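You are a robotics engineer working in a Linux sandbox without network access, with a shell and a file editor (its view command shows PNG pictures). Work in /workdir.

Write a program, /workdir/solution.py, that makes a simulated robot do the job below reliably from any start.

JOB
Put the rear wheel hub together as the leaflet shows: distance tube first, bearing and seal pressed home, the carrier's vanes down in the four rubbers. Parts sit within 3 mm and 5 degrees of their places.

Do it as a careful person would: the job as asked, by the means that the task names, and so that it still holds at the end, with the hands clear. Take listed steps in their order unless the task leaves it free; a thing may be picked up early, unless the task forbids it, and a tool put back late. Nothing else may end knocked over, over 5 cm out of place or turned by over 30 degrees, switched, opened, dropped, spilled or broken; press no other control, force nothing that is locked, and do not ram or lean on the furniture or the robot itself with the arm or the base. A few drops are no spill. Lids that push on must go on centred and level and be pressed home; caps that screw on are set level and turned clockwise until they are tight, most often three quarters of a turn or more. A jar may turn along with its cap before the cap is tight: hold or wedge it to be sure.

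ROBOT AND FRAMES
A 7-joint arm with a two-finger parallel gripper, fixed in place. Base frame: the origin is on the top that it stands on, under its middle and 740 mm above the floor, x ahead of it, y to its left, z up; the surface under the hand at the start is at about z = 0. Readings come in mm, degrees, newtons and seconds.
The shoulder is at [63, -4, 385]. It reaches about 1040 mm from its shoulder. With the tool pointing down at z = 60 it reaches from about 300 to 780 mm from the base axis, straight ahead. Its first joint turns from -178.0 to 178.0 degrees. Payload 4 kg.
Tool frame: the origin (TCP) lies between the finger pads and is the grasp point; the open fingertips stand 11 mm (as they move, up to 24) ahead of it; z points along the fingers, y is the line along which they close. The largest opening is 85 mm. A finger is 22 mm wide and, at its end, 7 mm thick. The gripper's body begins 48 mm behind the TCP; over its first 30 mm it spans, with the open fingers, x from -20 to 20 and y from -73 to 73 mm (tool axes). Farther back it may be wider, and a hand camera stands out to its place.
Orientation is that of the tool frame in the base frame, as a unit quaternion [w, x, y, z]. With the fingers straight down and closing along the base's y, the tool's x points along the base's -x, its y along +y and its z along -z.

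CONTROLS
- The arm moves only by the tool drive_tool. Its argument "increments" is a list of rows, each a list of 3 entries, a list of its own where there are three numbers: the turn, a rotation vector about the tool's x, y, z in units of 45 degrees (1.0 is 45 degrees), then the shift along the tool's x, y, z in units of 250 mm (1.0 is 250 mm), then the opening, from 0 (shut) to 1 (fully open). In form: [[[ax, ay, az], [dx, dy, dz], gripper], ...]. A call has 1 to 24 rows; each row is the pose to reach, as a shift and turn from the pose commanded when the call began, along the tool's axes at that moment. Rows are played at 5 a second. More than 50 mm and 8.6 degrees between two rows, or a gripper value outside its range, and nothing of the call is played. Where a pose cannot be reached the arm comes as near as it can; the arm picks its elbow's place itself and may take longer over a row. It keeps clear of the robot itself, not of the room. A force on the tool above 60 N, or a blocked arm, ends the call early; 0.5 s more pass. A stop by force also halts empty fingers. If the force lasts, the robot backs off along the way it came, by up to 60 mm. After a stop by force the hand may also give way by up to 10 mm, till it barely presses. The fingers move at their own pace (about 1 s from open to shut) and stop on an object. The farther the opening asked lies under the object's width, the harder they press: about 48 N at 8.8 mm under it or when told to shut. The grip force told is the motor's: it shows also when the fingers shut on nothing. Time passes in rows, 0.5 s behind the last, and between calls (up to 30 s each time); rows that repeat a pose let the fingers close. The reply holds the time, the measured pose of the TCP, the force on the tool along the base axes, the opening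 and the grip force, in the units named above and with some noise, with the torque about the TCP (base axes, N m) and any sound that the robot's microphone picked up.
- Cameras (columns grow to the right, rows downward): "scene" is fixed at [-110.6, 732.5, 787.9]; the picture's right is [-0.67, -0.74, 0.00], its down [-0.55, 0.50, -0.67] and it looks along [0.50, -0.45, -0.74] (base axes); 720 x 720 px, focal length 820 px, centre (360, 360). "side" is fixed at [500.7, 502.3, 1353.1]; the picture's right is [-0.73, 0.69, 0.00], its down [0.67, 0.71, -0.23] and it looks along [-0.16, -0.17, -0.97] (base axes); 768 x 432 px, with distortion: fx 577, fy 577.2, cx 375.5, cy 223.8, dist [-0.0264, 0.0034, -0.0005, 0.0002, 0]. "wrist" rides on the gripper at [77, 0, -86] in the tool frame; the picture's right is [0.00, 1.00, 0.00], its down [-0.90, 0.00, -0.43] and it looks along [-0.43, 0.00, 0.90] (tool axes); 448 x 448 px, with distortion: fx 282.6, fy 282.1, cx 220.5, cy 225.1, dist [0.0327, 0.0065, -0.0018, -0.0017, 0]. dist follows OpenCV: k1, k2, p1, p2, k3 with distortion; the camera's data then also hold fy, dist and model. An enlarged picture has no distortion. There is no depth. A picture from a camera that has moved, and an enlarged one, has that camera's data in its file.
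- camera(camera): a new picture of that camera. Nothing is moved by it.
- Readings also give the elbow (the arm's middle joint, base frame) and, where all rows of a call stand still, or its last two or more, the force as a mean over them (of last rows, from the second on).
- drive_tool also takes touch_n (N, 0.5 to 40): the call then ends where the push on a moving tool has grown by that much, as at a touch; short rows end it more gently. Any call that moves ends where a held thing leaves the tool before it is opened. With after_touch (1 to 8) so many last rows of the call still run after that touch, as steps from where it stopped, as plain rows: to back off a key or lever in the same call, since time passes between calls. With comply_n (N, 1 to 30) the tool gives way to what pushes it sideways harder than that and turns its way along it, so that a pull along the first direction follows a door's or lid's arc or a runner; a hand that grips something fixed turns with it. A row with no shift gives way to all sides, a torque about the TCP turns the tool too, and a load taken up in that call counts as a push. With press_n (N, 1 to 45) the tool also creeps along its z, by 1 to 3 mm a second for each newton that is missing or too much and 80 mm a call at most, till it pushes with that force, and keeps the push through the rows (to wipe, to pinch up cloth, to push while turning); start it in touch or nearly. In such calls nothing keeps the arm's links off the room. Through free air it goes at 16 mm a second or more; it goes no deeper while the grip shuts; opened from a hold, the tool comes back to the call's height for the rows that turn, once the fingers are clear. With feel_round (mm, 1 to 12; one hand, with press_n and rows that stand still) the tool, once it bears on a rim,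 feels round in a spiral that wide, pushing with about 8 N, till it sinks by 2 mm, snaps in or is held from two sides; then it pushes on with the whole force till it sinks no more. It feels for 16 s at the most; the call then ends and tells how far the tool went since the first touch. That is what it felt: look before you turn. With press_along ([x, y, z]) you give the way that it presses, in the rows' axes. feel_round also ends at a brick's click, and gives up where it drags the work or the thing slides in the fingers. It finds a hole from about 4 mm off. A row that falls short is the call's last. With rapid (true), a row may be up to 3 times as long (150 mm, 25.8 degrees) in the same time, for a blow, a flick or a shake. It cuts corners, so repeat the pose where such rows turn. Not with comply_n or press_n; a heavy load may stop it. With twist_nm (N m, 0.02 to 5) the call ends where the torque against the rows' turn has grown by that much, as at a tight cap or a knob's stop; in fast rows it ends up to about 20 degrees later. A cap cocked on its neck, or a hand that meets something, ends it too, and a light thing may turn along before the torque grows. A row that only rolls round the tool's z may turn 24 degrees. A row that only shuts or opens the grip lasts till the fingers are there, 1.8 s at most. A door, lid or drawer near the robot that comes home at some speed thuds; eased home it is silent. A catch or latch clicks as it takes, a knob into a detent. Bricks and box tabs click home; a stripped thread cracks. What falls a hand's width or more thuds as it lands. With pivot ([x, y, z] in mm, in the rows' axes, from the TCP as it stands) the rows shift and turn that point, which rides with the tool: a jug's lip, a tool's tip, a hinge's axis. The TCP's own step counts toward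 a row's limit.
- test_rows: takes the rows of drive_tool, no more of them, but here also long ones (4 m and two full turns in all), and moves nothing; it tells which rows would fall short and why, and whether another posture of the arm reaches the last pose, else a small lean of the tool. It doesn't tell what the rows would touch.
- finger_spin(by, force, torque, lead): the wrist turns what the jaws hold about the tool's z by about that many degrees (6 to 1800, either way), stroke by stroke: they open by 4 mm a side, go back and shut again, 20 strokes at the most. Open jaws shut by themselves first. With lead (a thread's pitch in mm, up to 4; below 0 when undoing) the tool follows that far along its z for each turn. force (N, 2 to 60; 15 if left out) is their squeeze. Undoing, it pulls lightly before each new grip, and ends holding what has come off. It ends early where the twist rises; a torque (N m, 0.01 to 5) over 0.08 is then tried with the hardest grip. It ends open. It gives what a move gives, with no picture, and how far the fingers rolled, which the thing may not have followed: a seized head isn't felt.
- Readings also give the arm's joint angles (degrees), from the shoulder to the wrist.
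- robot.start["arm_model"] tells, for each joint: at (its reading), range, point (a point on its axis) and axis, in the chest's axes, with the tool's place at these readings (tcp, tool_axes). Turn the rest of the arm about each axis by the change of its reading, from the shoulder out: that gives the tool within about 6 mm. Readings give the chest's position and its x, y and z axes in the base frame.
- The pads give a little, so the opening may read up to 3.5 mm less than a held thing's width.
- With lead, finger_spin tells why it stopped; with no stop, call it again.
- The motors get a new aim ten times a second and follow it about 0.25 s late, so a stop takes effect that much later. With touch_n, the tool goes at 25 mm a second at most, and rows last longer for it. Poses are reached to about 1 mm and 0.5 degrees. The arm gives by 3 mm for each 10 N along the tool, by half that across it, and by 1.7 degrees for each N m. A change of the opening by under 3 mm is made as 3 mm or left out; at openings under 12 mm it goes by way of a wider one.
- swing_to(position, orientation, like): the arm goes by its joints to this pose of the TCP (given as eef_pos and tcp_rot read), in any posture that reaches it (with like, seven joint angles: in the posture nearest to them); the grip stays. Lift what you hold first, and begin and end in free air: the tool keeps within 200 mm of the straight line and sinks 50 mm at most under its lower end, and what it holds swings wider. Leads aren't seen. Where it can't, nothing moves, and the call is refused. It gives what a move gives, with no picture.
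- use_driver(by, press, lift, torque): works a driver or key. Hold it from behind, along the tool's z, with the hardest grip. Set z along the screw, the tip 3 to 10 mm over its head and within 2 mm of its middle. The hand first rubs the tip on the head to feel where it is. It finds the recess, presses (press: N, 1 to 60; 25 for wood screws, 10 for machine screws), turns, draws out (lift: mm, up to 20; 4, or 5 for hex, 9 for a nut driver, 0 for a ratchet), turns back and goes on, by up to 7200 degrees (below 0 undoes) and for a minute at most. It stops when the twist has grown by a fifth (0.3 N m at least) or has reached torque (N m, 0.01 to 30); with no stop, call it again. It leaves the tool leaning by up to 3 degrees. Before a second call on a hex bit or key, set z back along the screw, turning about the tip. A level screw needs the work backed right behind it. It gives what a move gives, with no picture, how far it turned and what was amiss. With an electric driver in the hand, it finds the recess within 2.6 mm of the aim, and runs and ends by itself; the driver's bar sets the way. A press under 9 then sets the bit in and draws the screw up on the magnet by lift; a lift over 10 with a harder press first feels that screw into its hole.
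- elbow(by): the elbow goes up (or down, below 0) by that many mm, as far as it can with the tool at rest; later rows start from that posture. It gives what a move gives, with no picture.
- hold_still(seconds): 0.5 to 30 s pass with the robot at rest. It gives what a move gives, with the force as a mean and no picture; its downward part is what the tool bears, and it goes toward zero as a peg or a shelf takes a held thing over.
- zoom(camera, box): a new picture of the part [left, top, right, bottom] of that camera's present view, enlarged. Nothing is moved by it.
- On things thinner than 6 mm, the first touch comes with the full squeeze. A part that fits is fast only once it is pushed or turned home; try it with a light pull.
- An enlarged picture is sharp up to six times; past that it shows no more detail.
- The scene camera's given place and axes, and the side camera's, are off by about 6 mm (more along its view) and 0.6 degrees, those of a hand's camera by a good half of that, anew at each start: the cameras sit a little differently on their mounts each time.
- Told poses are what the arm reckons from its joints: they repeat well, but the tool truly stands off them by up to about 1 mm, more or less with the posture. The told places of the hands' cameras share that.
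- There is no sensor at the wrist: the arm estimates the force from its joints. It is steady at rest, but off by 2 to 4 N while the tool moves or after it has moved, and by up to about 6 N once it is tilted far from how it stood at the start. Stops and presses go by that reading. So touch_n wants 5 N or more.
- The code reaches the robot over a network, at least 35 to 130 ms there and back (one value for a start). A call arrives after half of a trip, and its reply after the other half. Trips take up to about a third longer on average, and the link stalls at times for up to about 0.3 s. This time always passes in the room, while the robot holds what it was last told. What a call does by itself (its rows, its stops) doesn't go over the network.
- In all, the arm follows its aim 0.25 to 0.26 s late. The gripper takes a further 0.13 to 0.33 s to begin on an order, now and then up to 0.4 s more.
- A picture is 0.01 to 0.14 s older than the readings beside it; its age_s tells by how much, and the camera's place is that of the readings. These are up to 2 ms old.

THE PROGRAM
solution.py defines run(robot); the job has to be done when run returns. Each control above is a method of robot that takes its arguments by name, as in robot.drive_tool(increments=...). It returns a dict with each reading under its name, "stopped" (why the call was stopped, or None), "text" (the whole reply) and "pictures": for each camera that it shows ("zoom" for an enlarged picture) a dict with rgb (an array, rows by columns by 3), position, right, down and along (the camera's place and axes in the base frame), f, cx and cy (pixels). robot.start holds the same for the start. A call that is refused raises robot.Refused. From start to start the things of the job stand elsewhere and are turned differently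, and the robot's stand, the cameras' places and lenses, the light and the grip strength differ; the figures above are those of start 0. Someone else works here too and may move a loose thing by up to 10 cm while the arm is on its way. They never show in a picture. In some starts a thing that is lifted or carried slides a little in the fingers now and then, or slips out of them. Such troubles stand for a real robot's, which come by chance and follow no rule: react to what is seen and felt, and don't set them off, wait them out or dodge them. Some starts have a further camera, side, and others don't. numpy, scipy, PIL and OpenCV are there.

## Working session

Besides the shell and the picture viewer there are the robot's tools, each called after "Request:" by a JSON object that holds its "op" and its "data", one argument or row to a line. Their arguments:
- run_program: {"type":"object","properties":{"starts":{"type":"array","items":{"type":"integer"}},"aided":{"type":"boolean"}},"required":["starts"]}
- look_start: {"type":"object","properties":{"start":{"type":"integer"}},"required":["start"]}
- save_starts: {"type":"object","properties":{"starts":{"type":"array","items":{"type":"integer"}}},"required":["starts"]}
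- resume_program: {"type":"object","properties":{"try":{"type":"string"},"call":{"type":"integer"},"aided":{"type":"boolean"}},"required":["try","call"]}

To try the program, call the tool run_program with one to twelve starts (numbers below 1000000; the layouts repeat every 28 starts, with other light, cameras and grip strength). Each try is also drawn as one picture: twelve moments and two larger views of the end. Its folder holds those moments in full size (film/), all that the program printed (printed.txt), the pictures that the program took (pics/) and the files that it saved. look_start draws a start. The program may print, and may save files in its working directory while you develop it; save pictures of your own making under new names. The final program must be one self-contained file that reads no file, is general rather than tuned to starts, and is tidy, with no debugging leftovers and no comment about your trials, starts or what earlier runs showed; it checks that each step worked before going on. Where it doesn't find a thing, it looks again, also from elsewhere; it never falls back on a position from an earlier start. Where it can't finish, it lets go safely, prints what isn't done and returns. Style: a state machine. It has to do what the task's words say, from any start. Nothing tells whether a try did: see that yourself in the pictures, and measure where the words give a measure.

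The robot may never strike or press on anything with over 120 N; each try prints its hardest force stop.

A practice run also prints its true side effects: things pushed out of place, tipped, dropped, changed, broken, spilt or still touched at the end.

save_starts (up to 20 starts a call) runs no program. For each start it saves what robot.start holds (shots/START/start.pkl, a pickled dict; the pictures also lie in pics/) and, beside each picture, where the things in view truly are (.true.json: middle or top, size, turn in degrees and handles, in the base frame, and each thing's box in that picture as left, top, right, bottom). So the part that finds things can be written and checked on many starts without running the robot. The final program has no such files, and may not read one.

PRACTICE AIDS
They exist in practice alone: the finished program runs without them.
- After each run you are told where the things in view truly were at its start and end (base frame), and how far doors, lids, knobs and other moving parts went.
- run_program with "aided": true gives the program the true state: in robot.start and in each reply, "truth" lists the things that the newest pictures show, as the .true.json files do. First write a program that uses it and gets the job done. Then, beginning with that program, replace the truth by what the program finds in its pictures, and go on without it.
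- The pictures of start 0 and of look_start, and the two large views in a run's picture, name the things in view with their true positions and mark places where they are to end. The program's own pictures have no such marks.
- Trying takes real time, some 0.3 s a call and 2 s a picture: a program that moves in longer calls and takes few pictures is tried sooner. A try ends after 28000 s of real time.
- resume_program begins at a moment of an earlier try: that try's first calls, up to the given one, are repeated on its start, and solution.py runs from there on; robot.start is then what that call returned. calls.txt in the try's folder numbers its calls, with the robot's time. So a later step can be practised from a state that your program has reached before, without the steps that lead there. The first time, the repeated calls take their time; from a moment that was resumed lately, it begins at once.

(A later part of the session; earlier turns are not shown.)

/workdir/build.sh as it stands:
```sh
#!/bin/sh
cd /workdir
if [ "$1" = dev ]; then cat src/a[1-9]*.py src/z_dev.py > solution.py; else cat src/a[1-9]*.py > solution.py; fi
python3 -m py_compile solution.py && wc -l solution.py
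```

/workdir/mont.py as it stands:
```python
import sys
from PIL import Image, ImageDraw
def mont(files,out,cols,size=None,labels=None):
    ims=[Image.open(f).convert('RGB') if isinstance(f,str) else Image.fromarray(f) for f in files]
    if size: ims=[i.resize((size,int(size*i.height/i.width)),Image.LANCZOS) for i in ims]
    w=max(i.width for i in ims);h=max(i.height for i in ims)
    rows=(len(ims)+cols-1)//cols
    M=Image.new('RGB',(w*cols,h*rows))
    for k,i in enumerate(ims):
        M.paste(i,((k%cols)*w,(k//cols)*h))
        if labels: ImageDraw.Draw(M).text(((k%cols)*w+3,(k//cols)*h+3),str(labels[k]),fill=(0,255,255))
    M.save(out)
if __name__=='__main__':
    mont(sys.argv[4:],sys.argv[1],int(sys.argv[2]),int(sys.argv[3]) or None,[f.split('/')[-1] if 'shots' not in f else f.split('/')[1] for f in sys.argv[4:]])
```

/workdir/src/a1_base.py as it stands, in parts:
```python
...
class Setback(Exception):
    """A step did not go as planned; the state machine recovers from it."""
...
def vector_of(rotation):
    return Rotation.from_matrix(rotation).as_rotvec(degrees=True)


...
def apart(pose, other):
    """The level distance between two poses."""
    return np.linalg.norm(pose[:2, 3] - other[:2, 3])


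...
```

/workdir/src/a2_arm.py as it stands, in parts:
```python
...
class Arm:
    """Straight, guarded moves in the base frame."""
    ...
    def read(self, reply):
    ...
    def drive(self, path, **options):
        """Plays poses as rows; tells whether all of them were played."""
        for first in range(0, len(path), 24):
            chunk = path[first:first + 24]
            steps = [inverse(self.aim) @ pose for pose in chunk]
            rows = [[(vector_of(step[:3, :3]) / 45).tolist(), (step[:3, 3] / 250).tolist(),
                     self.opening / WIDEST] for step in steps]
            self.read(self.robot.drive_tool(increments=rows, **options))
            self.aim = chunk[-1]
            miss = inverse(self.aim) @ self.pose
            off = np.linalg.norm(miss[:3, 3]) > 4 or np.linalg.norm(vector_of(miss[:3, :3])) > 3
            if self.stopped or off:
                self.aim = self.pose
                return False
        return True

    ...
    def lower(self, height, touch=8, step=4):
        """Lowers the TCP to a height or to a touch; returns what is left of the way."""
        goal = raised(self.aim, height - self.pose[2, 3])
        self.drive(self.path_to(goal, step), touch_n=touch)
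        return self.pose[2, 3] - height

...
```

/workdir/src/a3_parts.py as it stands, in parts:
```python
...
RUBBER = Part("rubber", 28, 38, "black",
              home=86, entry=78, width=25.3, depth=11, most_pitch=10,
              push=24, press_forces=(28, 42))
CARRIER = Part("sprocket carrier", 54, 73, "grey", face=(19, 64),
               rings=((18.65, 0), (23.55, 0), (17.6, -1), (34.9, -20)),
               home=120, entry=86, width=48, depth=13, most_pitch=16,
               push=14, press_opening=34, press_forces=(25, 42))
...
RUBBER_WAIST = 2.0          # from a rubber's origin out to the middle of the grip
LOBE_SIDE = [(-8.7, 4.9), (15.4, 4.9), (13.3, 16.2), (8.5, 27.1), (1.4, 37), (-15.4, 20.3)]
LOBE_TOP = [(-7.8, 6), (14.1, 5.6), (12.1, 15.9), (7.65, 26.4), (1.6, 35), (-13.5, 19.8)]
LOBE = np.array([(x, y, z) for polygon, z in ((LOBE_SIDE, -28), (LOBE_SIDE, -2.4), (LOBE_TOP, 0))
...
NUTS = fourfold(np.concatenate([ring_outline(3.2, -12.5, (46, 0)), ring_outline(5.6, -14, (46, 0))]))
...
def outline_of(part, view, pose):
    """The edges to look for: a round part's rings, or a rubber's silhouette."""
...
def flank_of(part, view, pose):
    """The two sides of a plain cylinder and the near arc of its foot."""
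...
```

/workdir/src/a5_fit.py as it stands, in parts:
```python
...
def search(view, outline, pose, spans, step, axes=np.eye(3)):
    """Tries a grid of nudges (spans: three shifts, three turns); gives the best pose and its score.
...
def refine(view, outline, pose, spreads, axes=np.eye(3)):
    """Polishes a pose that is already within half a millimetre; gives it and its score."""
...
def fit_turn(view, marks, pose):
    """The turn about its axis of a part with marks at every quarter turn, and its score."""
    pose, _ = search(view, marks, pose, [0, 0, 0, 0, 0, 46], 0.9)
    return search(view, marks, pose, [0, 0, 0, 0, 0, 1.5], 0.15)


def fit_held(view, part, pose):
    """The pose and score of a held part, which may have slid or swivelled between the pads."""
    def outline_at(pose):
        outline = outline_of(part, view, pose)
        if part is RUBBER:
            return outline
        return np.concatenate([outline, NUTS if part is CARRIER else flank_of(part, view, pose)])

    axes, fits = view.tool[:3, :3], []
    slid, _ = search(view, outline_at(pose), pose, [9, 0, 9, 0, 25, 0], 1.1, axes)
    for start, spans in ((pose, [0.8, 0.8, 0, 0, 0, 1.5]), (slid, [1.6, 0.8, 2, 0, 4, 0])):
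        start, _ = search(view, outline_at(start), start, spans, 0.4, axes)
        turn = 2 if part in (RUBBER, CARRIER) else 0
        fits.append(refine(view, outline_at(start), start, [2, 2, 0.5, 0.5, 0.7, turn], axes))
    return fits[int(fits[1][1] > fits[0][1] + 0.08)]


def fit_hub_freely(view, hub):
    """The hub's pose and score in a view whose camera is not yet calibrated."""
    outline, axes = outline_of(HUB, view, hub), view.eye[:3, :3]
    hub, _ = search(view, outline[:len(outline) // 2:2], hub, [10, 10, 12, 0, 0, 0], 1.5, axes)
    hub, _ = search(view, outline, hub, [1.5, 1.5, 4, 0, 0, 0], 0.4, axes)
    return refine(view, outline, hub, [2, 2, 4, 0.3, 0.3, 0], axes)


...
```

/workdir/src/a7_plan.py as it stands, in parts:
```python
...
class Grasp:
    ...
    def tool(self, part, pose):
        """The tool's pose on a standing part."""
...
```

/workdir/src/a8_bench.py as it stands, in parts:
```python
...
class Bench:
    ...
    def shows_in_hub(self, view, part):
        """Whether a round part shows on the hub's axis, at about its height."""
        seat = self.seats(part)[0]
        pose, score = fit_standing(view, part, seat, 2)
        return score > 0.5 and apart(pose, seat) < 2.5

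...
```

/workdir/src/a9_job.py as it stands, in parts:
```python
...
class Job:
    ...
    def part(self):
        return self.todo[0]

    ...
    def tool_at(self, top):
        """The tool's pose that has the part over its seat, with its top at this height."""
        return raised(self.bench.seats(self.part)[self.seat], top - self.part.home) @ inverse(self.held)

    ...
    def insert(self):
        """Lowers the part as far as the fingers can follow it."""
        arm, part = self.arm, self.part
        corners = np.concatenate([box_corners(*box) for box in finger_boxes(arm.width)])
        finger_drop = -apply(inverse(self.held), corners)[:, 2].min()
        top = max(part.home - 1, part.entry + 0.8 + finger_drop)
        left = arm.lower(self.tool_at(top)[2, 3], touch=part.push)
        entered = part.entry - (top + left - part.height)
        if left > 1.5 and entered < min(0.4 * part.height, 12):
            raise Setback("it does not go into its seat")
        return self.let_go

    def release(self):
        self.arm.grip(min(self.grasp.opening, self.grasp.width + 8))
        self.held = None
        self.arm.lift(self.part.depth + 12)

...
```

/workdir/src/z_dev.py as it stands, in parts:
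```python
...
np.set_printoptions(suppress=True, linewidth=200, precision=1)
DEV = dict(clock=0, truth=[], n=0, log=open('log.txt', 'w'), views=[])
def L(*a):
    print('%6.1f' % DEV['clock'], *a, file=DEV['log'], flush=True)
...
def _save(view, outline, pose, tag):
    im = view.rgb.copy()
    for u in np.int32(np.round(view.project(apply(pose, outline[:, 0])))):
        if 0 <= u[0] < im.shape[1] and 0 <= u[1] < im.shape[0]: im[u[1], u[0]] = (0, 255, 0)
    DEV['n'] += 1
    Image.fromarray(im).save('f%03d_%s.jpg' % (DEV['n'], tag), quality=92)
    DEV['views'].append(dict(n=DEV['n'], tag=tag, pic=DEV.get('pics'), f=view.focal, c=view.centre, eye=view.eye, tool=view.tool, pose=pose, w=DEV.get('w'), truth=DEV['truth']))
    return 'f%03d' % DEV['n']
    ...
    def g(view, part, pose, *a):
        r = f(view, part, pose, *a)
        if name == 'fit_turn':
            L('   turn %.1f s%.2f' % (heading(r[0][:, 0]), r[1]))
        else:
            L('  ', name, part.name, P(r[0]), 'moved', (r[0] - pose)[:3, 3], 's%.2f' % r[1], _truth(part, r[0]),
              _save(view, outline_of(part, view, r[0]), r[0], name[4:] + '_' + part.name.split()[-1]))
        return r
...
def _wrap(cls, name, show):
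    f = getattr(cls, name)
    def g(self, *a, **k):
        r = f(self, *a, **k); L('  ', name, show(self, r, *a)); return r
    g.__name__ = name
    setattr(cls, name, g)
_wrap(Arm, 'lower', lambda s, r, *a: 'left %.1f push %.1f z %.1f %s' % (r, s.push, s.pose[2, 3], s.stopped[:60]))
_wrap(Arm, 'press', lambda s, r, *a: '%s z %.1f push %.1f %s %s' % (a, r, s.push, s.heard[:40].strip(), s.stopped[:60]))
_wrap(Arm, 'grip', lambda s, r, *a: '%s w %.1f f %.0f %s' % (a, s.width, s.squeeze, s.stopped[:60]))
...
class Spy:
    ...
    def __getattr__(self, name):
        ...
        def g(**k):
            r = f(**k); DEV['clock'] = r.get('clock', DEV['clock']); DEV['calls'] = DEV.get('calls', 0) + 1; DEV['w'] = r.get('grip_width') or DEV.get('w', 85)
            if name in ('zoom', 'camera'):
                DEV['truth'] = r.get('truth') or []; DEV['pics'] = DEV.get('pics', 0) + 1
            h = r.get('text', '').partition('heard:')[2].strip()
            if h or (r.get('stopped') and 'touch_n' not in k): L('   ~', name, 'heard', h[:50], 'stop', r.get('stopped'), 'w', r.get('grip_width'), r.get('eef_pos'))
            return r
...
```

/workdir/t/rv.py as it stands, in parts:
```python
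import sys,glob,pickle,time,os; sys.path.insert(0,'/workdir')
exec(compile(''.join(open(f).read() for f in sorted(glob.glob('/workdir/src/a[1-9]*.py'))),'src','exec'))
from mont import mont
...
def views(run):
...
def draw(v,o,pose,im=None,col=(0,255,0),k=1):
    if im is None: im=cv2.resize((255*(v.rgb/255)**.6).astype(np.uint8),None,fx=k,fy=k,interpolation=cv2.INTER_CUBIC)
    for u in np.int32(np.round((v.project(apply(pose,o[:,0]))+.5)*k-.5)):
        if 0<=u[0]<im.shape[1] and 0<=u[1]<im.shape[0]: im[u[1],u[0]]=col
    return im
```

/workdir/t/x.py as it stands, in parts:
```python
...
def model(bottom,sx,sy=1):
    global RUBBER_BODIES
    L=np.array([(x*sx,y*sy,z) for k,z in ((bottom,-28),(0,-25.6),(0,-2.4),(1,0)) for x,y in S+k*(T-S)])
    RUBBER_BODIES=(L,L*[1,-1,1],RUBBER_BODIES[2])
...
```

```bash
cd /workdir && cat > t/ed.py <<'E'
def sub(f,old,new):
    f='/workdir/src/'+f+'.py'; s=open(f).read(); assert s.count(old)==1,(f,s.count(old),old); open(f,'w').write(s.replace(old,new))
def between(f,start,end,new):
    f='/workdir/src/'+f+'.py'; s=open(f).read(); a=s.index(start); b=s.index(end,a+1) if end else len(s); open(f,'w').write(s[:a]+new+s[b:])
E
python3 - <<'E'
exec(open('/workdir/t/ed.py').read())
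between('a3_parts','LOBE_TOP =','RUBBER_BODIES','''LOBE_END = [(-7.8, 6), (14.1, 5.6), (12.1, 15.9), (7.65, 26.4), (1.6, 35), (-13.5, 19.8)]
LOBE = np.array([(x, y, z) for polygon, z in (
    (LOBE_END, -28), (LOBE_SIDE, -25.8), (LOBE_SIDE, -2.2), (LOBE_END, 0)) for x, y in polygon])
''')
sub('a3_parts','''LOBE_SIDE = [''','''RUBBER_SQUASH = 0.955       # its width in the grip, as a share of its free width
LOBE_SIDE = [''')
between('a5_fit','def fit_held','def fit_hub_freely','''def fit_held(view, part, pose):
    """The pose and score of a held part, which may have slid or swivelled between the pads."""
    def outline_at(pose):
        outline = outline_of(part, view, pose)
        if part is RUBBER:
            return outline * [RUBBER_SQUASH, 1, 1]
        return np.concatenate([outline, NUTS if part is CARRIER else flank_of(part, view, pose)])

    axes, turn = view.tool[:3, :3], 2 * (part in (RUBBER, CARRIER))
    steady, _ = search(view, outline_at(pose), pose, [0.8, 0.8, 0, 0, 0, turn], 0.4, axes)
    steady, steady_score = refine(view, outline_at(steady), steady, [2, 2, 0, 0, 0, turn], axes)
    slid, _ = search(view, outline_at(pose), pose, [9, 0, 9, 0, 25, 0], 1.1, axes)
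    slid, _ = search(view, outline_at(slid), slid, [2, 0.8, 2.8, 0, 4, 0], 0.4, axes)
    slid, slid_score = refine(view, outline_at(slid), slid, [2, 2, 2, 0.5, 3, turn], axes)
    return (slid, slid_score) if slid_score > steady_score + 0.12 else (steady, steady_score)


''')
sub('a8_bench','score > 0.5 and apart(pose, seat) < 2.5','score > 0.68 and apart(pose, seat) < 2.5')
sub('z_dev','''_wrap(Arm, 'press',''','''_wrap(Arm, 'settle', lambda s, r, g, *a: 'res %s %s' % ((g - s.pose)[:3, 3], vector_of(g[:3, :3] @ s.pose[:3, :3].T)))
_wrap(Arm, 'press',''')
sub('z_dev','''pic=DEV.get('pics')''','''pic=DEV['ids'][id(view.rgb)][0]''')
sub('z_dev','''views=[])''','''views=[], ids={})''')
sub('z_dev','''DEV['pics'] = DEV.get('pics', 0) + 1
''','''DEV['pics'] = DEV.get('pics', 0) + 1
                for p in r['pictures'].values(): DEV['ids'][id(p['rgb'])] = (DEV['pics'], p['rgb'])
''')
E
./build.sh dev
```

```text
1523 solution.py
```

Request:
{"op": "run_program", "data": {
  "starts": [8],
  "aided": true
}}

```text
start 8: the program ran to its end; ended at 705 s after 635 calls; force stops 0; side effects: none; picture: runs/016_start8/film.png
truly, at the start (base frame, mm): rear wheel hub middle [509.0, 175.0, 39.0], turned 45.0 degrees; long distance tube middle [486.0, 21.0, 28.0], turned -31.0 degrees; sprocket carrier middle [626.0, 379.0, 27.0], turned -69.0 degrees; gold axle collar middle [585.0, -4.0, 13.0], turned 84.0 degrees; black damper rubber middle [363.0, 135.0, 14.0], turned -124.0 degrees; black damper rubber middle [325.0, -112.0, 14.0], turned -7.0 degrees; black damper rubber middle [401.0, -3.0, 14.0], turned -142.0 degrees; black damper rubber middle [313.0, 60.0, 14.0], turned -33.0 degrees; wheel bearing middle [608.0, 56.0, 6.0],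 turned 32.0 degrees; brown dust seal middle [677.0, 146.0, 5.0], turned 172.0 degrees; leaflet middle [306.0, 390.0, 133.0], turned 21.0 degrees
truly, at the end (base frame, mm): rear wheel hub middle [472.0, 169.0, 39.0], turned 55.0 degrees; long distance tube middle [472.0, 170.0, 42.0], turned -13.0 degrees; sprocket carrier middle [626.0, 379.0, 27.0], turned -69.0 degrees; gold axle collar middle [585.0, -4.0, 13.0], turned 84.0 degrees; black damper rubber middle [449.0, 137.0, 72.0], turned -125.0 degrees; black damper rubber middle [325.0, -112.0, 14.0], turned -7.0 degrees; black damper rubber middle [505.0, 146.0, 72.0], turned -35.0 degrees; black damper rubber middle [314.0, 60.0, 14.0], turned -34.0 degrees; wheel bearing middle [472.0, 169.0, 76.0], turned 57.0 degrees; brown dust seal middle [677.0, 146.0, 5.0], turned 172.0 degrees; leaflet middle [306.0, 390.0, 133.0], turned 21.0 degrees; white guide shoe middle [153.0, -195.0, 9.0], turned 135.0 degrees; black flange nut middle [81.0, -138.0, 7.0], turned 45.0 degrees
The distance tube is in its place.
The bearing is in its place.
  at 193 s call 162 in insert
Setback with the rubber: it does not go into its seat.
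  at 210 s call 179 in insert
Setback with the rubber: it does not go into its seat.
  at 231 s call 200 in insert
Setback with the rubber: it does not go into its seat.
  at 255 s call 224 in insert
Setback with the rubber: it does not go into its seat.
  at 269 s call 237 in insert
Setback with the rubber: it does not go into its seat.
  at 288 s call 255 in insert
Setback with the rubber: it does not go into its seat.
  at 311 s call 279 in insert
Setback with the rubber: it does not go into its seat.
  at 335 s call 303 in insert
Setback with the rubber: it does not go into its seat.
The rubber is in its place.
  at 416 s call 373 in insert
Setback with the rubber: it does not go into its seat.
  at 435 s call 391 in insert
Setback with the rubber: it does not go into its seat.
The rubber is in its place.
  at 513 s call 454 in insert
Setback with the rubber: it does not go into its seat.
  at 535 s call 476 in insert
Setback with the rubber: it does not go into its seat.
  at 552 s call 493 in insert
Setback with the rubber: it does not go into its seat.
  at 574 s call 514 in insert
Setback with the rubber: it does not go into its seat.
  at 598 s call 538 in insert
Setback with the rubber: it does not go into its seat.
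  at 618 s call 558 in insert
Setback with the rubber: it does not go into its seat.
  at 642 s call 582 in insert
Setback with the rubber: it does not go into its seat.
  at 663 s call 603 in insert
Setback with the rubber: it does not go into its seat.
  at 687 s call 627 in insert
Setback with the rubber: it does not go into its seat.
Not done: rubber, rubber, sprocket carrier, dust seal, collar.
clock 705 calls 635 pics 107 real 718
```

```bash
cd /workdir && cut -c1-170 runs/016_start8/log.txt | sed -n '22,260p' | grep -v "travel\|note\|turn " | head -150; grep filled runs/016_start8/log.txt
```

```text
  29.9    fit_standing distance tube [507.6 175.6  69.5] y-45.2 l0.0 moved [-1.4  1.1  0. ] s0.56 err [ 21.6 154.6  14. ] yaw -31.0 tilt 0 f009
  29.9 FIND_PART distance tube call 23
  39.0    fit_standing distance tube [485.6  21.2  55. ] y0.0 l0.0 moved [0.  0.4 0. ] s0.89 err [-0.4  0.2 -0.5] yaw -31.0 tilt 0 f010
  39.0 PLAN_GRASP distance tube call 33
  41.1    grasp Grasp(yaw=np.float64(0.0), pitch=0, aside=0, opening=33, shut=0, width=20) gaps 46 32
  41.1 APPROACH distance tube call 35
  45.0    fit_standing distance tube [485.9  21.2  55. ] y0.0 l0.0 moved [0.3 0.1 0. ] s0.78 err [-0.1  0.2 -0.5] yaw -31.0 tilt 0 f011
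  49.9    settle res [0.5 0.4 0.1] [-0.1 -0.1 -0.3]
  51.2    lower left 0.0 push 2.0 z 86.4 
  51.2    fit_standing distance tube [486.1  21.2  55. ] y0.0 l0.0 moved [ 0.2 -0.1  0. ] s0.78 err [ 0.1  0.2 -0.5] yaw -31.0 tilt 0 f012
  55.1    settle res [-0.1  0.3 -0.5] [-0.1 -0.1  0.2]
  56.8    lower left -0.3 push 3.7 z 69.1 
  56.8 TAKE distance tube call 50
  58.6    grip (0,) w 20.0 f 48 
  59.7 CARRY distance tube call 52
  61.9    fit_held distance tube [486.1  20.9 191.5] y-0.0 l0.1 moved [-0.1 -0.5 -0. ] s0.72 err [ 0.1 -0.1 -0. ] yaw -31.0 tilt 1 f013
  61.9 ALIGN distance tube call 54
  69.8    settle res [-0.4 -0.6  0.5] [-0.1 -0.1 -0. ]
  69.8    fit_held distance tube [509.4 175.1 140.5] y14.8 l0.2 moved [-0.1 -0.   0. ] s0.71 err [ 0.3  0.1 -0. ] yaw -16.0 tilt 1 f014
  69.8    fit_standing hub [509.1 174.5  78. ] y-45.2 l0.0 moved [ 0.1 -0.   0. ] s0.67 err [ 0.1 -0.5  0. ] yaw 45.0 tilt 0 f015
  75.0    settle res [-0.1 -0.4  0. ] [-0.1 -0.1 -0. ]
  75.0 INSERT distance tube call 67
  78.5    lower left 0.2 push -0.4 z 102.4 
  78.5 LET_GO distance tube call 68
  79.9    grip (28,) w 27.9 f 0 
  81.0 PRESS_HOME distance tube call 70
  82.9    settle res [ 0.2 -0.  -0.1] [-0.2 -0.1  0.2]
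  85.5    lower left 1.5 push 6.0 z 93.6 
  88.0    press (10,) z 93.6 push 9.9  
  89.1 INSPECT_HUB distance tube call 75
  93.2    fit_standing hub [508.9 174.6  78. ] y-45.2 l0.0 moved [-0.2  0.2  0. ] s0.59 err [-0.1 -0.4  0. ] yaw 45.0 tilt 0 f016
  93.2    fit_standing distance tube [509.3 175.2  69.5] y-45.2 l0.0 moved [0.4 0.5 0. ] s0.91 err [0.3 0.2 0. ] yaw -23.0 tilt 0 f017
  93.2 TICK_OFF distance tube call 78
  93.2 FIND_PART bearing call 78
  95.8    fit_standing bearing [608.   55.5  12. ] y0.0 l0.0 moved [-1.  -0.6  0. ] s0.83 err [ 0.  -0.5  0. ] yaw 32.0 tilt 0 f018
  95.8 PLAN_GRASP bearing call 81
  98.2    grasp Grasp(yaw=np.float64(0.0), pitch=0, aside=0, opening=49.7, shut=0, width=36.7) gaps 33 23
  98.2 APPROACH bearing call 83
 101.6    fit_standing bearing [607.9  55.6  12. ] y0.0 l0.0 moved [-0.1  0.1  0. ] s0.71 err [-0.1 -0.4  0. ] yaw 32.0 tilt 0 f019
 106.4    settle res [ 0.1 -0.1  0.9] [ 0.3  0.  -0.3]
 109.8    lower left 0.5 push 1.8 z 42.5 
 109.8    fit_standing bearing [608.1  55.6  12. ] y0.0 l0.0 moved [ 0.2 -0.   0. ] s0.66 err [ 0.1 -0.4  0. ] yaw 32.0 tilt 0 f020
 114.6    settle res [-0.6 -0.6  0.2] [0.3 0.  0.2]
 116.1    lower left -0.6 push 1.9 z 26.4 
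 116.1 TAKE bearing call 99
 117.9    grip (0,) w 36.7 f 48 
 119.2 CARRY bearing call 101
 121.8    fit_held bearing [607.4  56.2 192.4] y0.0 l0.2 moved [ 0.  -0.2  0. ] s0.65 err [0.4 0.2 0.4] yaw 32.0 tilt 0 f021
 121.8 ALIGN bearing call 103
 129.9    settle res [ 0.3  0.3 -0.3] [-0.   0.1  0.1]
 129.9    fit_held bearing [508.6 174.4  98.3] y14.8 l0.1 moved [-0. -0. -0.] s0.62 err [ 0.6 -0.6  0.3] yaw 47.0 tilt 0 f022
 129.9    fit_standing hub [509.1 174.4  78. ] y-45.2 l0.0 moved [ 0.2 -0.3  0. ] s0.62 err [ 0.1 -0.6  0. ] yaw 45.0 tilt 0 f023
 135.1    settle res [ 0.6  0.1 -0.4] [-0.   0.1  0.1]
 135.1 INSERT bearing call 116
 136.6    lower left -0.2 push 1.1 z 100.8 
 136.6 LET_GO bearing call 117
 138.2    grip (44.7,) w 44.9 f 0 
 139.3 PRESS_HOME bearing call 119
 145.9    settle res [ 0.1  0.1 -0.5] [-0.   0.2 -0. ]
 148.5    lower left 2.8 push 6.7 z 107.0 
 151.0    ~ drive_tool heard snap stop None w 24.4 [509.9, 174.7, 106.0]
 151.0    press (30,) z 106.0 push 28.6 snap 
 152.3 INSPECT_HUB bearing call 129
 156.2    fit_standing hub [509.  174.5  78. ] y-45.2 l0.0 moved [-0.2  0.1  0. ] s0.59 err [-0.  -0.5  0. ] yaw 45.0 tilt 0 f024
 156.2    fit_standing bearing [509.  174.5  82. ] y-45.2 l0.0 moved [0. 0. 0.] s0.95 err [-0.  -0.5  0. ] yaw 47.0 tilt 0 f025
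 156.2 TICK_OFF bearing call 132
 156.2 FIND_PART rubber call 132
 158.2    fit_standing rubber [400.7  -3.3  28. ] y-141.9 l0.0 moved [-0.5 -1.2  0. ] s0.93 err [-0.3 -0.3  0. ] yaw -142.0 tilt 0 f026
 158.2 PLAN_GRASP rubber call 135
 160.7    grasp Grasp(yaw=np.float64(-51.89814192276043), pitch=0, aside=2.0, opening=37, shut=0, width=25.3) gaps 48 73
 160.7 APPROACH rubber call 137
 165.4    fit_standing rubber [400.7  -2.6  28. ] y-141.9 l0.0 moved [-0.   0.8  0. ] s0.92 err [-0.3  0.4  0. ] yaw -142.0 tilt 0 f027
 168.5    settle res [-0.   0.2 -0.7] [-0.   0.3 -0.1]
 171.2    lower left -0.4 push 2.0 z 58.7 
 171.2    fit_standing rubber [400.9  -2.6  28. ] y-142.0 l0.0 moved [ 0.2 -0.1  0. ] s0.92 err [-0.1  0.4  0. ] yaw -142.0 tilt 0 f028
 172.4    settle res [-0.1  0.2  0.3] [ 0.1  0.2 -0.1]
 174.1    lower left -0.4 push 1.7 z 39.7 
 174.1 TAKE rubber call 147
 175.9    grip (0,) w 25.3 f 48 
 177.0 CARRY rubber call 149
 179.3    fit_held rubber [400.8  -2.8 193. ] y-142.1 l0.1 moved [-0.6 -0.  -0. ] s0.91 err [-0.2  0.2  0. ] yaw -142.0 tilt 0 f029
 179.3 ALIGN rubber call 151
 186.2    settle res [ 0.2 -0.  -0.1] [0.2 0.  0. ]
 186.2    fit_held rubber [537.1 146.  114.1] y-45.3 l0.1 moved [0. 0. 0.] s0.84 err [0.1 0.  0.1] yaw -45.0 tilt 0 f030
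 186.2    fit_standing hub [509.  174.4  78. ] y-45.2 l0.0 moved [ 0.  -0.1  0. ] s0.58 err [-0.  -0.6  0. ] yaw 45.0 tilt 0 f031
 191.5    settle res [0.1 0.6 0.6] [ 0.2  0.  -0.1]
 191.5 INSERT rubber call 161
 193.4    lower left 5.9 push 10.9 z 107.9 
 193.4 !! SETBACK it does not go into its seat
 193.4 RECOVER rubber call 162
 194.6    grip (0.0,) w 25.3 f 48 
 194.6 CARRY rubber call 163
 197.2    fit_held rubber [536.9 146.3 193.3] y-45.2 l0.1 moved [-0.1 -0.1 -0. ] s0.89 err [-1.1 -0.7  0.3] yaw -45.0 tilt 0 f032
 197.2 ALIGN rubber call 166
 200.7    settle res [ 0.1 -0.1  0.3] [ 0.2  0.  -0.2]
 200.7    fit_held rubber [537.2 146.  113.7] y-45.1 l0.1 moved [0.1 0.2 0. ] s0.83 err [-0.8 -0.  -0.3] yaw -45.0 tilt 0 f033
 200.7    fit_standing hub [505.5 175.   78. ] y-45.4 l0.0 moved [-3.5  0.6  0. ] s0.57 err [-0.5 -0.   0. ] yaw 44.0 tilt 0 f034
 206.0    settle res [-1.  -0.5  0.9] [-0.1 -0.5 -0.1]
 206.0    fit_held rubber [534.2 146.3 113.1] y-46.3 l0.5 moved [ 0.1 -0.1 -0. ] s0.83 err [ 0.1 -0.6 -0.9] yaw -46.0 tilt 0 f035
 206.0    fit_standing hub [505.4 175.2  78. ] y-46.4 l0.0 moved [-0.1  0.2  0. ] s0.56 err [-0.6  0.2  0. ] yaw 44.0 tilt 0 f036
 208.5    settle res [0.2 0.1 0.2] [ 0.2  0.  -0. ]
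 208.5 INSERT rubber call 178
 210.5    lower left 5.1 push 10.2 z 107.1 
 210.5 !! SETBACK it does not go into its seat
 210.5 RECOVER rubber call 179
 211.6    grip (0.0,) w 25.3 f 48 
 211.6 CARRY rubber call 180
 214.3    fit_held rubber [533.1 147.1 193.2] y-46.4 l0.3 moved [-0.1 -0.1  0. ] s0.90 err [-1.  -1.   0.2] yaw -46.0 tilt 0 f037
 214.3 ALIGN rubber call 183
 221.6    settle res [0.1 0.4 0.1] [-0.2  0.1 -0. ]
 221.6    fit_held rubber [533.2 145.8 113.9] y-46.5 l0.3 moved [0.2 0.1 0. ] s0.81 err [ 0.2 -0.1 -0.1] yaw -46.0 tilt 0 f038
 221.6    fit_standing hub [504.6 174.6  78. ] y-46.4 l0.0 moved [-0.8 -0.6  0. ] s0.57 err [-0.4 -0.4  0. ] yaw 43.0 tilt 0 f039
 224.1    settle res [ 0.2 -0.1  0.2] [-0.2  0.1  0. ]
 224.1    fit_held rubber [531.8 145.4 113.8] y-46.9 l0.3 moved [-0.  0.  0.] s0.83 err [-0.2 -0.6 -0.2] yaw -47.0 tilt 0 f040
 224.1    fit_standing hub [504.4 174.5  78. ] y-47.0 l0.0 moved [-0.2 -0.1  0. ] s0.57 err [-0.6 -0.5  0. ] yaw 43.0 tilt 0 f041
 229.3    settle res [0.  0.2 0.3] [ 0.3 -0.2 -0. ]
 229.3 INSERT rubber call 199
 231.3    lower left 5.8 push 11.3 z 107.8 
 231.3 !! SETBACK it does not go into its seat
 231.3 RECOVER rubber call 200
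 232.4    grip (0.0,) w 25.3 f 48 
 232.4 CARRY rubber call 201
 235.1    fit_held rubber [531.9 145.4 193.3] y-46.8 l0.1 moved [-0.1 -0.1 -0. ] s0.91 err [-0.1 -0.7 -0.7] yaw -47.0 tilt 0 f042
 235.1 ALIGN rubber call 204
 242.4    settle res [ 0.6 -0.1  0.2] [ 0.   0.1 -0.1]
 242.4    fit_held rubber [531.4 145.3 113.8] y-47.0 l0.1 moved [0.2 0.1 0. ] s0.79 err [ 0.5 -0.6 -0.2] yaw -47.0 tilt 0 f043
 242.4    fit_standing hub [502.7 176.1  78. ] y-47.0 l0.0 moved [-1.7  1.7  0. ] s0.58 err [0.7 0.1 0. ] yaw 44.0 tilt 0 f044
 247.8    settle res [ 0.5 -0.1  0.1] [-0.1 -0.1 -0.1]
 247.8    fit_held rubber [529.8 147.1 113.9] y-46.3 l0.3 moved [-0.1 -0.1 -0. ] s0.85 err [-0.2 -0.8 -0.1] yaw -46.0 tilt 0 f045
 247.8    fit_standing hub [502.3 176.   78. ] y-46.4 l0.0 moved [-0.5 -0.2  0. ] s0.57 err [ 0.3 -0.   0. ] yaw 44.0 tilt 0 f046
 253.1    settle res [-0.1 -0.1  0.7] [-0.1 -0.1 -0. ]
 253.1 INSERT rubber call 223
 255.0    lower left 5.3 push 12.3 z 107.3 
 255.0 !! SETBACK it does not go into its seat
 255.0 RECOVER rubber call 224
 256.2    grip (0.0,) w 25.3 f 48 
 256.2 CARRY rubber call 225
 258.8    fit_held rubber [529.7 147.1 192.9] y-46.2 l0.3 moved [-0.1 -0.1 -0. ] s0.91 err [-0.3 -0.8 -0.1] yaw -46.0 tilt 0 f047
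 258.8 ALIGN rubber call 228
 265.2    settle res [-0.2  0.1 -0.1] [-0.1 -0.1 -0.2]
 265.2    fit_held rubber [530.3 146.9 114.1] y-46.3 l0.3 moved [0.1 0.1 0. ] s0.87 err [-0.7 -1.   0.1] yaw -46.0 tilt 0 f048
 265.2    fit_standing hub [501.9 175.3  78. ] y-46.4 l0.0 moved [-0.4 -0.7  0. ] s0.58 err [-0.1 -0.7  0. ] yaw 45.0 tilt 0 f049
 266.7    settle res [-0.1  0.1 -0.3] [-0.1 -0.1 -0. ]
 266.7 INSERT rubber call 236
 268.9    lower left 4.7 push 12.2 z 106.7 
 268.9 !! SETBACK it does not go into its seat
 268.9 RECOVER rubber call 237
 270.0    grip (0.0,) w 25.3 f 48 
 270.0 CARRY rubber call 238
 272.7    fit_held rubber [530.1 146.6 193.1] y-45.4 l0.3 moved [-0.1 -0.1 -0. ] s0.90 err [ 0.1 -0.3  0.1] yaw -45.0 tilt 0 f050
 373.1    filled_pockets {0} [(-1.49, -1.48), (-0.09, -0.01), (-0.19, -0.15), (0.02, -0.07)]
 473.6    filled_pockets {0, 3} [(-1.49, -1.48), (-0.08, -0.01), (-0.21, -0.15), (-1.49, -1.57)]
```

```bash
cd /workdir && python3 - <<'E'
exec(open('/workdir/t/ed.py').read())
sub('a2_arm','''            if self.stopped or off:''','''            if self.stopped or (off and not options):''')
between('a9_job','        left = arm.lower(self.tool_at(top)','    def release','''        height = self.tool_at(top)[2, 3]
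        left = arm.lower(height, touch=part.push)
        if left > 1.5 and top + left - part.height > part.entry - 3:
            raise Setback("it does not go into its seat")
        if left > 1.5 and not arm.stopped:
            arm.lower(height, touch=part.push)
        return self.let_go

''')
sub('z_dev','''_wrap(Arm, 'lower', lambda s, r, *a: 'left %.1f push %.1f z %.1f %s' % (r, s.push, s.pose[2, 3], s.stopped[:60]))
''','''_wrap(Arm, 'lower', lambda s, r, *a: 'left %.1f push %.1f at %s off %s %s' % (r, s.push, s.pose[:3, 3], (s.pose - DEV.get('goal', s.pose))[:2, 3], s.stopped[:30]))
_drive = Arm.drive
def _dr(self, path, **k):
    r = _drive(self, path, **k); DEV.setdefault('trace', []).append('%s>%s' % ((self.aim - path[-1] * 0)[:3, 3], (self.pose - self.aim)[:3, 3])); return r
Arm.drive = _dr
_settle = Arm.settle
def _se(self, goal, *a, **k):
    DEV['trace'] = []; DEV['goal'] = goal; _settle(self, goal, *a, **k); L('      trace', ' '.join(DEV['trace']))
Arm.settle = _se
''')
E
./build.sh dev
```

```text
1533 solution.py
```

Request:
{"op": "run_program", "data": {
  "starts": [8],
  "aided": true
}}

```text
start 8: the program ran to its end; ended at 704 s after 541 calls; force stops 0; side effects: none; picture: runs/017_start8/film.png
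truly, at the start (base frame, mm): rear wheel hub middle [509.0, 175.0, 39.0], turned 45.0 degrees; long distance tube middle [486.0, 21.0, 28.0], turned -31.0 degrees; sprocket carrier middle [626.0, 379.0, 27.0], turned -69.0 degrees; gold axle collar middle [585.0, -4.0, 13.0], turned 84.0 degrees; black damper rubber middle [363.0, 135.0, 14.0], turned -124.0 degrees; black damper rubber middle [325.0, -112.0, 14.0], turned -7.0 degrees; black damper rubber middle [401.0, -3.0, 14.0], turned -142.0 degrees; black damper rubber middle [313.0, 60.0, 14.0], turned -33.0 degrees; wheel bearing middle [608.0, 56.0, 6.0], turned 32.0 degrees; brown dust seal middle [677.0, 146.0, 5.0], turned 172.0 degrees; leaflet middle [306.0, 390.0, 133.0], turned 21.0 degrees
truly, at the end (base frame, mm): rear wheel hub middle [509.0, 175.0, 39.0], turned 45.0 degrees; long distance tube middle [509.0, 174.0, 42.0], turned -22.0 degrees; sprocket carrier middle [626.0, 379.0, 27.0], turned -69.0 degrees; gold axle collar middle [585.0, -4.0, 13.0], turned 84.0 degrees; black damper rubber middle [481.0, 146.0, 72.0], turned -135.0 degrees; black damper rubber middle [481.0, 203.0, 72.0], turned 134.0 degrees; black damper rubber middle [538.0, 146.0, 72.0], turned -45.0 degrees; black damper rubber middle [538.0, 203.0, 72.0], turned 45.0 degrees; wheel bearing middle [509.0, 175.0, 76.0], turned 90.0 degrees; brown dust seal middle [677.0, 146.0, 5.0], turned 172.0 degrees; leaflet middle [306.0, 390.0, 133.0], turned 21.0 degrees
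The distance tube is in its place.
  at 112 s call 92 in approach
Setback with the bearing: it is no longer where it was.
  at 131 s call 108 in approach
Setback with the bearing: it is no longer where it was.
  at 149 s call 121 in approach
Setback with the bearing: it is no longer where it was.
  at 213 s call 171 in press_home
Setback with the bearing: a move was stopped in row 4: the held thing left the tool; the commanded pose is now the measured one.
  at 240 s call 188 in press_home
Setback with the bearing: a move was stopped in row 4: the held thing left the tool; the commanded pose is now the measured one.
  at 262 s call 201 in press_home
Setback with the bearing: a move was stopped in row 4: the held thing left the tool; the commanded pose is now the measured one.
The bearing is in its place.
The rubber is in its place.
The rubber is in its place.
The rubber is in its place.
The rubber is in its place.
  at 564 s call 436 in approach
Setback with the sprocket carrier: it is no longer where it was.
  at 581 s call 449 in approach
Setback with the sprocket carrier: it is no longer where it was.
  at 598 s call 462 in approach
Setback with the sprocket carrier: it is no longer where it was.
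  at 616 s call 475 in approach
Setback with the sprocket carrier: it is no longer where it was.
  at 632 s call 488 in approach
Setback with the sprocket carrier: it is no longer where it was.
  at 650 s call 501 in approach
Setback with the sprocket carrier: it is no longer where it was.
  at 667 s call 514 in approach
Setback with the sprocket carrier: it is no longer where it was.
  at 684 s call 527 in approach
Setback with the sprocket carrier: it is no longer where it was.
  at 701 s call 540 in approach
Setback with the sprocket carrier: it is no longer where it was.
Not done: sprocket carrier, dust seal, collar.
clock 704 calls 541 pics 132 real 536
```

```bash
cd /workdir && R=runs/017_start8; grep -B2 "no longer" $R/log.txt | cut -c1-170 | head -24; grep -m1 -B8 -A3 "left the tool" $R/log.txt | cut -c1-200; grep trace $R/log.txt | cut -c12-260 | head -14; grep "lower\|press (" $R/log.txt | cut -c1-130 | sed -n '12,50p'
```

```text
 111.7    lower left 0.5 push 1.6 at [607.7  55.5  42.5] off [-0.4 -0.1] 
 111.7    fit_standing bearing [609.1  60.7  12. ] y0.0 l0.0 moved [1.  5.1 0. ] s0.01 err [81.1 15.7  0. ] yaw 29.0 tilt 0 f020
 111.7 !! SETBACK it is no longer where it was
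--
 131.2    travel [526.3  45.7  95.4] y-44.9 l0.5 q [ 11  47   8 102 -10  32 -42]
 131.2    fit_standing bearing [527.8  45.7  12. ] y0.0 l0.0 moved [0.8 0.3 0. ] s0.58 err [-0.2  0.7  0. ] yaw 29.0 tilt 0 f025
 131.2 !! SETBACK it is no longer where it was
--
 149.0    travel [527.2  45.3  95.2] y-44.9 l0.4 q [ 11  47   8 102 -10  32 -42]
 149.0    fit_standing bearing [527.8  45.6  12. ] y0.0 l0.0 moved [-0.1  0.4  0. ] s0.57 err [-0.2  0.6  0. ] yaw 29.0 tilt 0 f029
 149.0 !! SETBACK it is no longer where it was
--
 563.5    fit_standing sprocket carrier [626.5 378.6  54. ] y20.9 l0.0 moved [ 0.1 -0.5  0. ] s0.62 err [ 0.5 -0.4  0. ] yaw -69.0 tilt 0 f077
 563.5    turn 21.5 s0.34
 563.5 !! SETBACK it is no longer where it was
--
 580.9    fit_standing sprocket carrier [626.2 378.7  54. ] y20.9 l0.0 moved [-0.1 -0.3  0. ] s0.59 err [ 0.2 -0.3  0. ] yaw -69.0 tilt 0 f081
 580.9    turn 21.7 s0.34
 580.9 !! SETBACK it is no longer where it was
--
 598.2    fit_standing sprocket carrier [626.5 378.6  54. ] y20.9 l0.0 moved [0.2 0.  0. ] s0.61 err [ 0.5 -0.4  0. ] yaw -69.0 tilt 0 f085
 598.2    turn 21.7 s0.36
 598.2 !! SETBACK it is no longer where it was
--
 197.2 LET_GO bearing call 159
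 198.8    grip (44.7,) w 45.5 f 0 
 199.9 PRESS_HOME bearing call 161
 206.5       trace [509.1 174.5 137.2]>[-0.   0.5  1.1] [509.2 174.1 136.2]>[-0.2  1.   0.9] [509.3 173.7 136.3]>[-0.1  0.3  1.1] [509.3 174.1 136.1]>[-0.2  0.2  1.3] [509.3 174.3 135.9]>[-0.4  0.   1
 206.5    settle res [0.2 0.2 0.3] [ 0.1 -0.1 -0.1]
 209.2    lower left 2.8 push 2.9 at [509.4 174.5 107. ] off [ 0.3 -0. ] stopped in row 10: the force o
 212.2    ~ drive_tool heard snap stop None w 23.1 [510.6, 175.4, 105.5]
 212.2    press (30,) z 105.5 push 28.2 snap 
 213.3    ~ drive_tool heard  stop stopped in row 4: the held thing left the tool; the commanded pose is now the measured one w 24.9 [509.5, 174.3, 130.1]
 213.3 !! SETBACK a move was stopped in row 4: the held thing left the tool; the commanded pose is now the measured one
 213.3 RECOVER bearing call 171
 214.5    grip (24,) w 24.9 f 0 
  trace [486.   21.5  98.4]>[-0.1  0.3 -0.1]
  trace [486.1  21.5  86.4]>[0.3 0.1 0. ] [485.8  21.4  86.4]>[ 0.6  0.2 -0.1] [485.6  21.3  86.4]>[-1.  -0.2  0.1] [486.8  21.6  86.3]>[-0.5 -0.2  0.1] [486.6  21.6  86.3]>[-0.1 -0.1  0. ]
  trace [509.1 174.4 155.7]>[-0.9 -0.1  0.2] [509.9 174.4 155.5]>[-0.3  0.2  0.2] [509.5 174.2 155.5]>[0.2 0.4 0.3] [509.1 174.  155.4]>[ 0.  -0.1  0.2] [509.1 174.4 155.5]>[-0.5 -0.1 -0.3]
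  trace [509.4 174.5 155.7]>[-0.8 -0.1 -0.5] [510.  174.5 156.1]>[-0.  -0.1  0.1] [509.6 174.6 155.7]>[-0.4  0.4  0.1] [509.7 174.2 155.6]>[-0.2  0.  -0.2] [509.6 174.4 155.8]>[-0.1 -0.3  0.2]
  trace [509.  174.5 125.1]>[ 0.5 -0.1 -0.3] [508.7 174.6 125.3]>[ 0.   0.2 -0.2] [509.  174.3 125.3]>[-0.2  0.5 -0.3] [509.2 174.1 125.4]>[ 0.  -0.3 -0.3] [509.  174.7 125.4]>[-0.5 -0.3 -0.1]
  trace [608.1  55.6  94. ]>[-0.3 -0.5  1. ] [608.3  55.9  93.2]>[-0.1 -0.3  0.9]
  trace [528.   45.5  94. ]>[-0.2 -0.5  1.5] [528.1  45.9  92.8]>[-0.1 -0.3  1.5]
  trace [527.6  45.6  42. ]>[-0.4 -0.6  1.7] [528.   46.1  40.6]>[-0.7 -0.3  1.6] [528.2  45.9  40.5]>[-0.7 -0.1  1.9]
  trace [508.8 174.4 113.5]>[-0.5  0.4  0.8] [509.1 174.1 112.9]>[0.3 0.4 0.3] [508.6 174.  113.1]>[0.5 0.5 0.9] [508.4 173.9 112.7]>[0.2 0.3 0.8]
  trace [509.4 174.4 113.5]>[-0.3  0.9  0.7] [509.6 173.8 112.9]>[-0.4  0.   1.1] [509.7 174.3 112.5]>[-0.   0.4  1.2] [509.5 174.1 112.4]>[0.  0.6 1. ] [509.4 173.9 112.4]>[0.1 0.8 0.8]
  trace [509.1 174.5 137.2]>[-0.   0.5  1.1] [509.2 174.1 136.2]>[-0.2  1.   0.9] [509.3 173.7 136.3]>[-0.1  0.3  1.1] [509.3 174.1 136.1]>[-0.2  0.2  1.3] [509.3 174.3 135.9]>[-0.4  0.   1. ]
  trace [509.1 174.6 137.2]>[-0.4  0.3 -0.1] [509.3 174.3 137.2]>[ 0.4  0.  -0.3] [508.8 174.5 137.4]>[0.6 0.  0.5] [508.5 174.5 136.8]>[-0.   0.5 -0.5] [509.  174.2 137.5]>[0.7 0.  0.3]
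  trace [508.9 174.7 137.2]>[-0.2  0.2  0. ]
  trace [508.7 174.7 137.2]>[ 0.1 -0.3  0.5]
 229.1    lower left 1.8 push 7.0 at [509.3 174.3 106. ] off [ 0.2 -0.3] 
 231.7    press (30,) z 105.9 push 28.9  
 234.2    press (45,) z 105.8 push 45.0  
 238.6    press (54,) z 105.9 push 53.9  
 251.6    lower left 1.8 push 5.4 at [509.1 174.9 106. ] off [0.2 0.2] 
 254.1    press (30,) z 105.8 push 30.0  
 256.6    press (45,) z 106.0 push 45.4  
 260.5    press (54,) z 106.0 push 51.4  
 273.4    lower left 2.0 push 7.0 at [508.9 174.9 106.2] off [0.2 0.2] 
 276.0    press (30,) z 106.1 push 29.1  
 278.5    press (45,) z 105.8 push 45.5  
 282.4    press (54,) z 105.8 push 51.8  
 304.6    lower left 0.2 push 1.4 at [399.2  -3.5  59.3] off [0.1 0.1] 
 311.3    lower left 0.2 push 3.9 at [399.3  -3.6  40.3] off [-0.  -0.1] 
 335.3    lower left 5.2 push 12.1 at [539.1 144.1 107.1] off [ 0.1 -0.2] 
 336.4    lower left 0.5 push 12.4 at [539.  144.3 102.4] off [ 0. -0.] 
 347.8    lower left 5.6 push 4.1 at [537.  145.8 114.2] off [-0.4 -0.1] stopped in row 9: the force on
 350.3    press (28,) z 108.8 push 27.2  
 372.3    lower left -0.2 push 2.8 at [362.1 133.   58.9] off [ 0.2 -0.5] 
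 379.0    lower left 0.4 push 2.2 at [361.8 134.4  40.5] off [-0.1  0.8] 
 400.0    lower left 4.4 push 11.1 at [479.2 144.9 106.3] off [-0.  -0.1] 
 401.1    lower left 0.3 push 11.5 at [479.  144.8 102.2] off [-0.2 -0.2] 
 412.1    lower left 4.8 push 1.2 at [479.8 146.4 113.4] off [-1.  -0.1] stopped in row 10: the force o
 414.6    press (28,) z 108.9 push 28.5  
 436.7    lower left 0.3 push 2.2 at [316.6  62.8  57.1] off [0.1 0.5] 
 439.5    lower left 0.2 push 0.3 at [315.6  62.2  38. ] off [-0.8 -0.5] 
 463.9    lower left 4.4 push 9.1 at [536.9 207.  107.8] off [-0.   0.3] 
 465.0    lower left 2.2 push 14.0 at [537.5 206.8 105.6] off [0.6 0.1] 
 476.4    lower left 10.6 push 0.7 at [536.8 202.5 119.2] off [-0.9 -0.3] stopped in row 8: the force on
 479.0    press (28,) z 108.8 push 27.2  
 507.4    lower left -0.5 push 3.0 at [ 326.  -111.9   58.6] off [-0.8  0.1] 
 514.0    lower left 0.1 push 2.0 at [ 326.7 -111.9   40.2] off [0.1 0.1] 
 534.7    lower left 3.0 push 6.0 at [479.3 204.4 105. ] off [-0.2 -0.4] 
 535.6    lower left 0.0 push 7.1 at [479.4 204.5 102. ] off [-0.1 -0.3] 
 546.2    lower left 2.5 push 3.0 at [480.8 203.3 111.1] off [0.  0.1] stopped in row 10: the force o
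 548.8    press (28,) z 108.7 push 27.8  
```

```bash
cd /workdir && R=runs/017_start8; sed -n '/FIND_PART sprocket/,/SETBACK/p' $R/log.txt | head -16 | cut -c1-200; grep -A3 -m2 "FIND_PART bearing" $R/log.txt | cut -c1-200; cat > t/x.py <<'E'
exec(open('/workdir/t/rv.py').read())
V=views('017'); ims=[]
for n in (76,77):
    v=V[n]; p,s=fit_turn(v,NUTS,v.e['pose']); ims.append(draw(v,np.concatenate([NUTS,outline_of(CARRIER,v,p)]),p,k=2))
mont(ims,'t/a.png',2)
E
python3 t/x.py
```

```text
 554.4 FIND_PART sprocket carrier call 428
 557.6    travel [680.8 414.1 300.1] y33.6 l15.0 q [ 30  58 -15  36  14  72  -5]
 557.6    note wrist [('carr', 0.7, 625, 379)]
 557.6    fit_standing sprocket carrier [626.4 379.1  54. ] y0.0 l0.0 moved [ 0.6 -0.3  0. ] s0.70 err [0.4 0.1 0. ] yaw -69.0 tilt 0 f076
 557.6    turn 20.9 s0.63
 557.6 PLAN_GRASP sprocket carrier call 431
 559.8    travel [585.4 351.  300.1] y33.6 l15.1 q [ 24  40 -17  73  14  54 -10]
 559.8    grasp Grasp(yaw=np.float64(20.9467790685362), pitch=0, aside=0, opening=61, shut=0, width=48) gaps 71 26
 559.8 APPROACH sprocket carrier call 433
 563.5    travel [626.2 378.1  94.5] y20.7 l0.3 q [ 30  70 -11  45  11  66 -18]
 563.5    fit_standing sprocket carrier [626.5 378.6  54. ] y20.9 l0.0 moved [ 0.1 -0.5  0. ] s0.62 err [ 0.5 -0.4  0. ] yaw -69.0 tilt 0 f077
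 563.5    turn 21.5 s0.34
 563.5 !! SETBACK it is no longer where it was
 571.7 FIND_PART sprocket carrier call 441
 574.8    travel [679.2 414.9 300.3] y33.9 l14.9 q [ 30  58 -15  36  14  73  -5]
 574.8    note wrist [('carr', 0.69, 626, 378)]
  96.2 FIND_PART bearing call 80
  98.8    travel [709.7  67.  300.1] y6.0 l0.5 q [ 6 54  2 39 -2 87  1]
  98.8    note wrist [('coll', 0.92, 585, -4), ('bear', 0.82, 608, 56), ('seal', 0.51, 679, 145)]
  98.8    fit_standing bearing [607.9  55.5  12. ] y0.0 l0.0 moved [-0.9 -0.5  0. ] s0.83 err [-0.1 -0.5  0. ] yaw 32.0 tilt 0 f018
--
 119.8 FIND_PART bearing call 97
 122.4    travel [710.   67.7 300.7] y6.0 l0.6 q [ 6 54  1 39 -1 87  0]
 122.4    note wrist [('coll', 0.92, 585, -3), ('bear', 0.61, 528, 45), ('seal', 0.51, 679, 145)]
 122.4    fit_standing bearing [528.3  46.5  12. ] y0.0 l0.0 moved [0.  0.6 0. ] s0.50 err [0.3 1.5 0. ] yaw 29.0 tilt 0 f023
```

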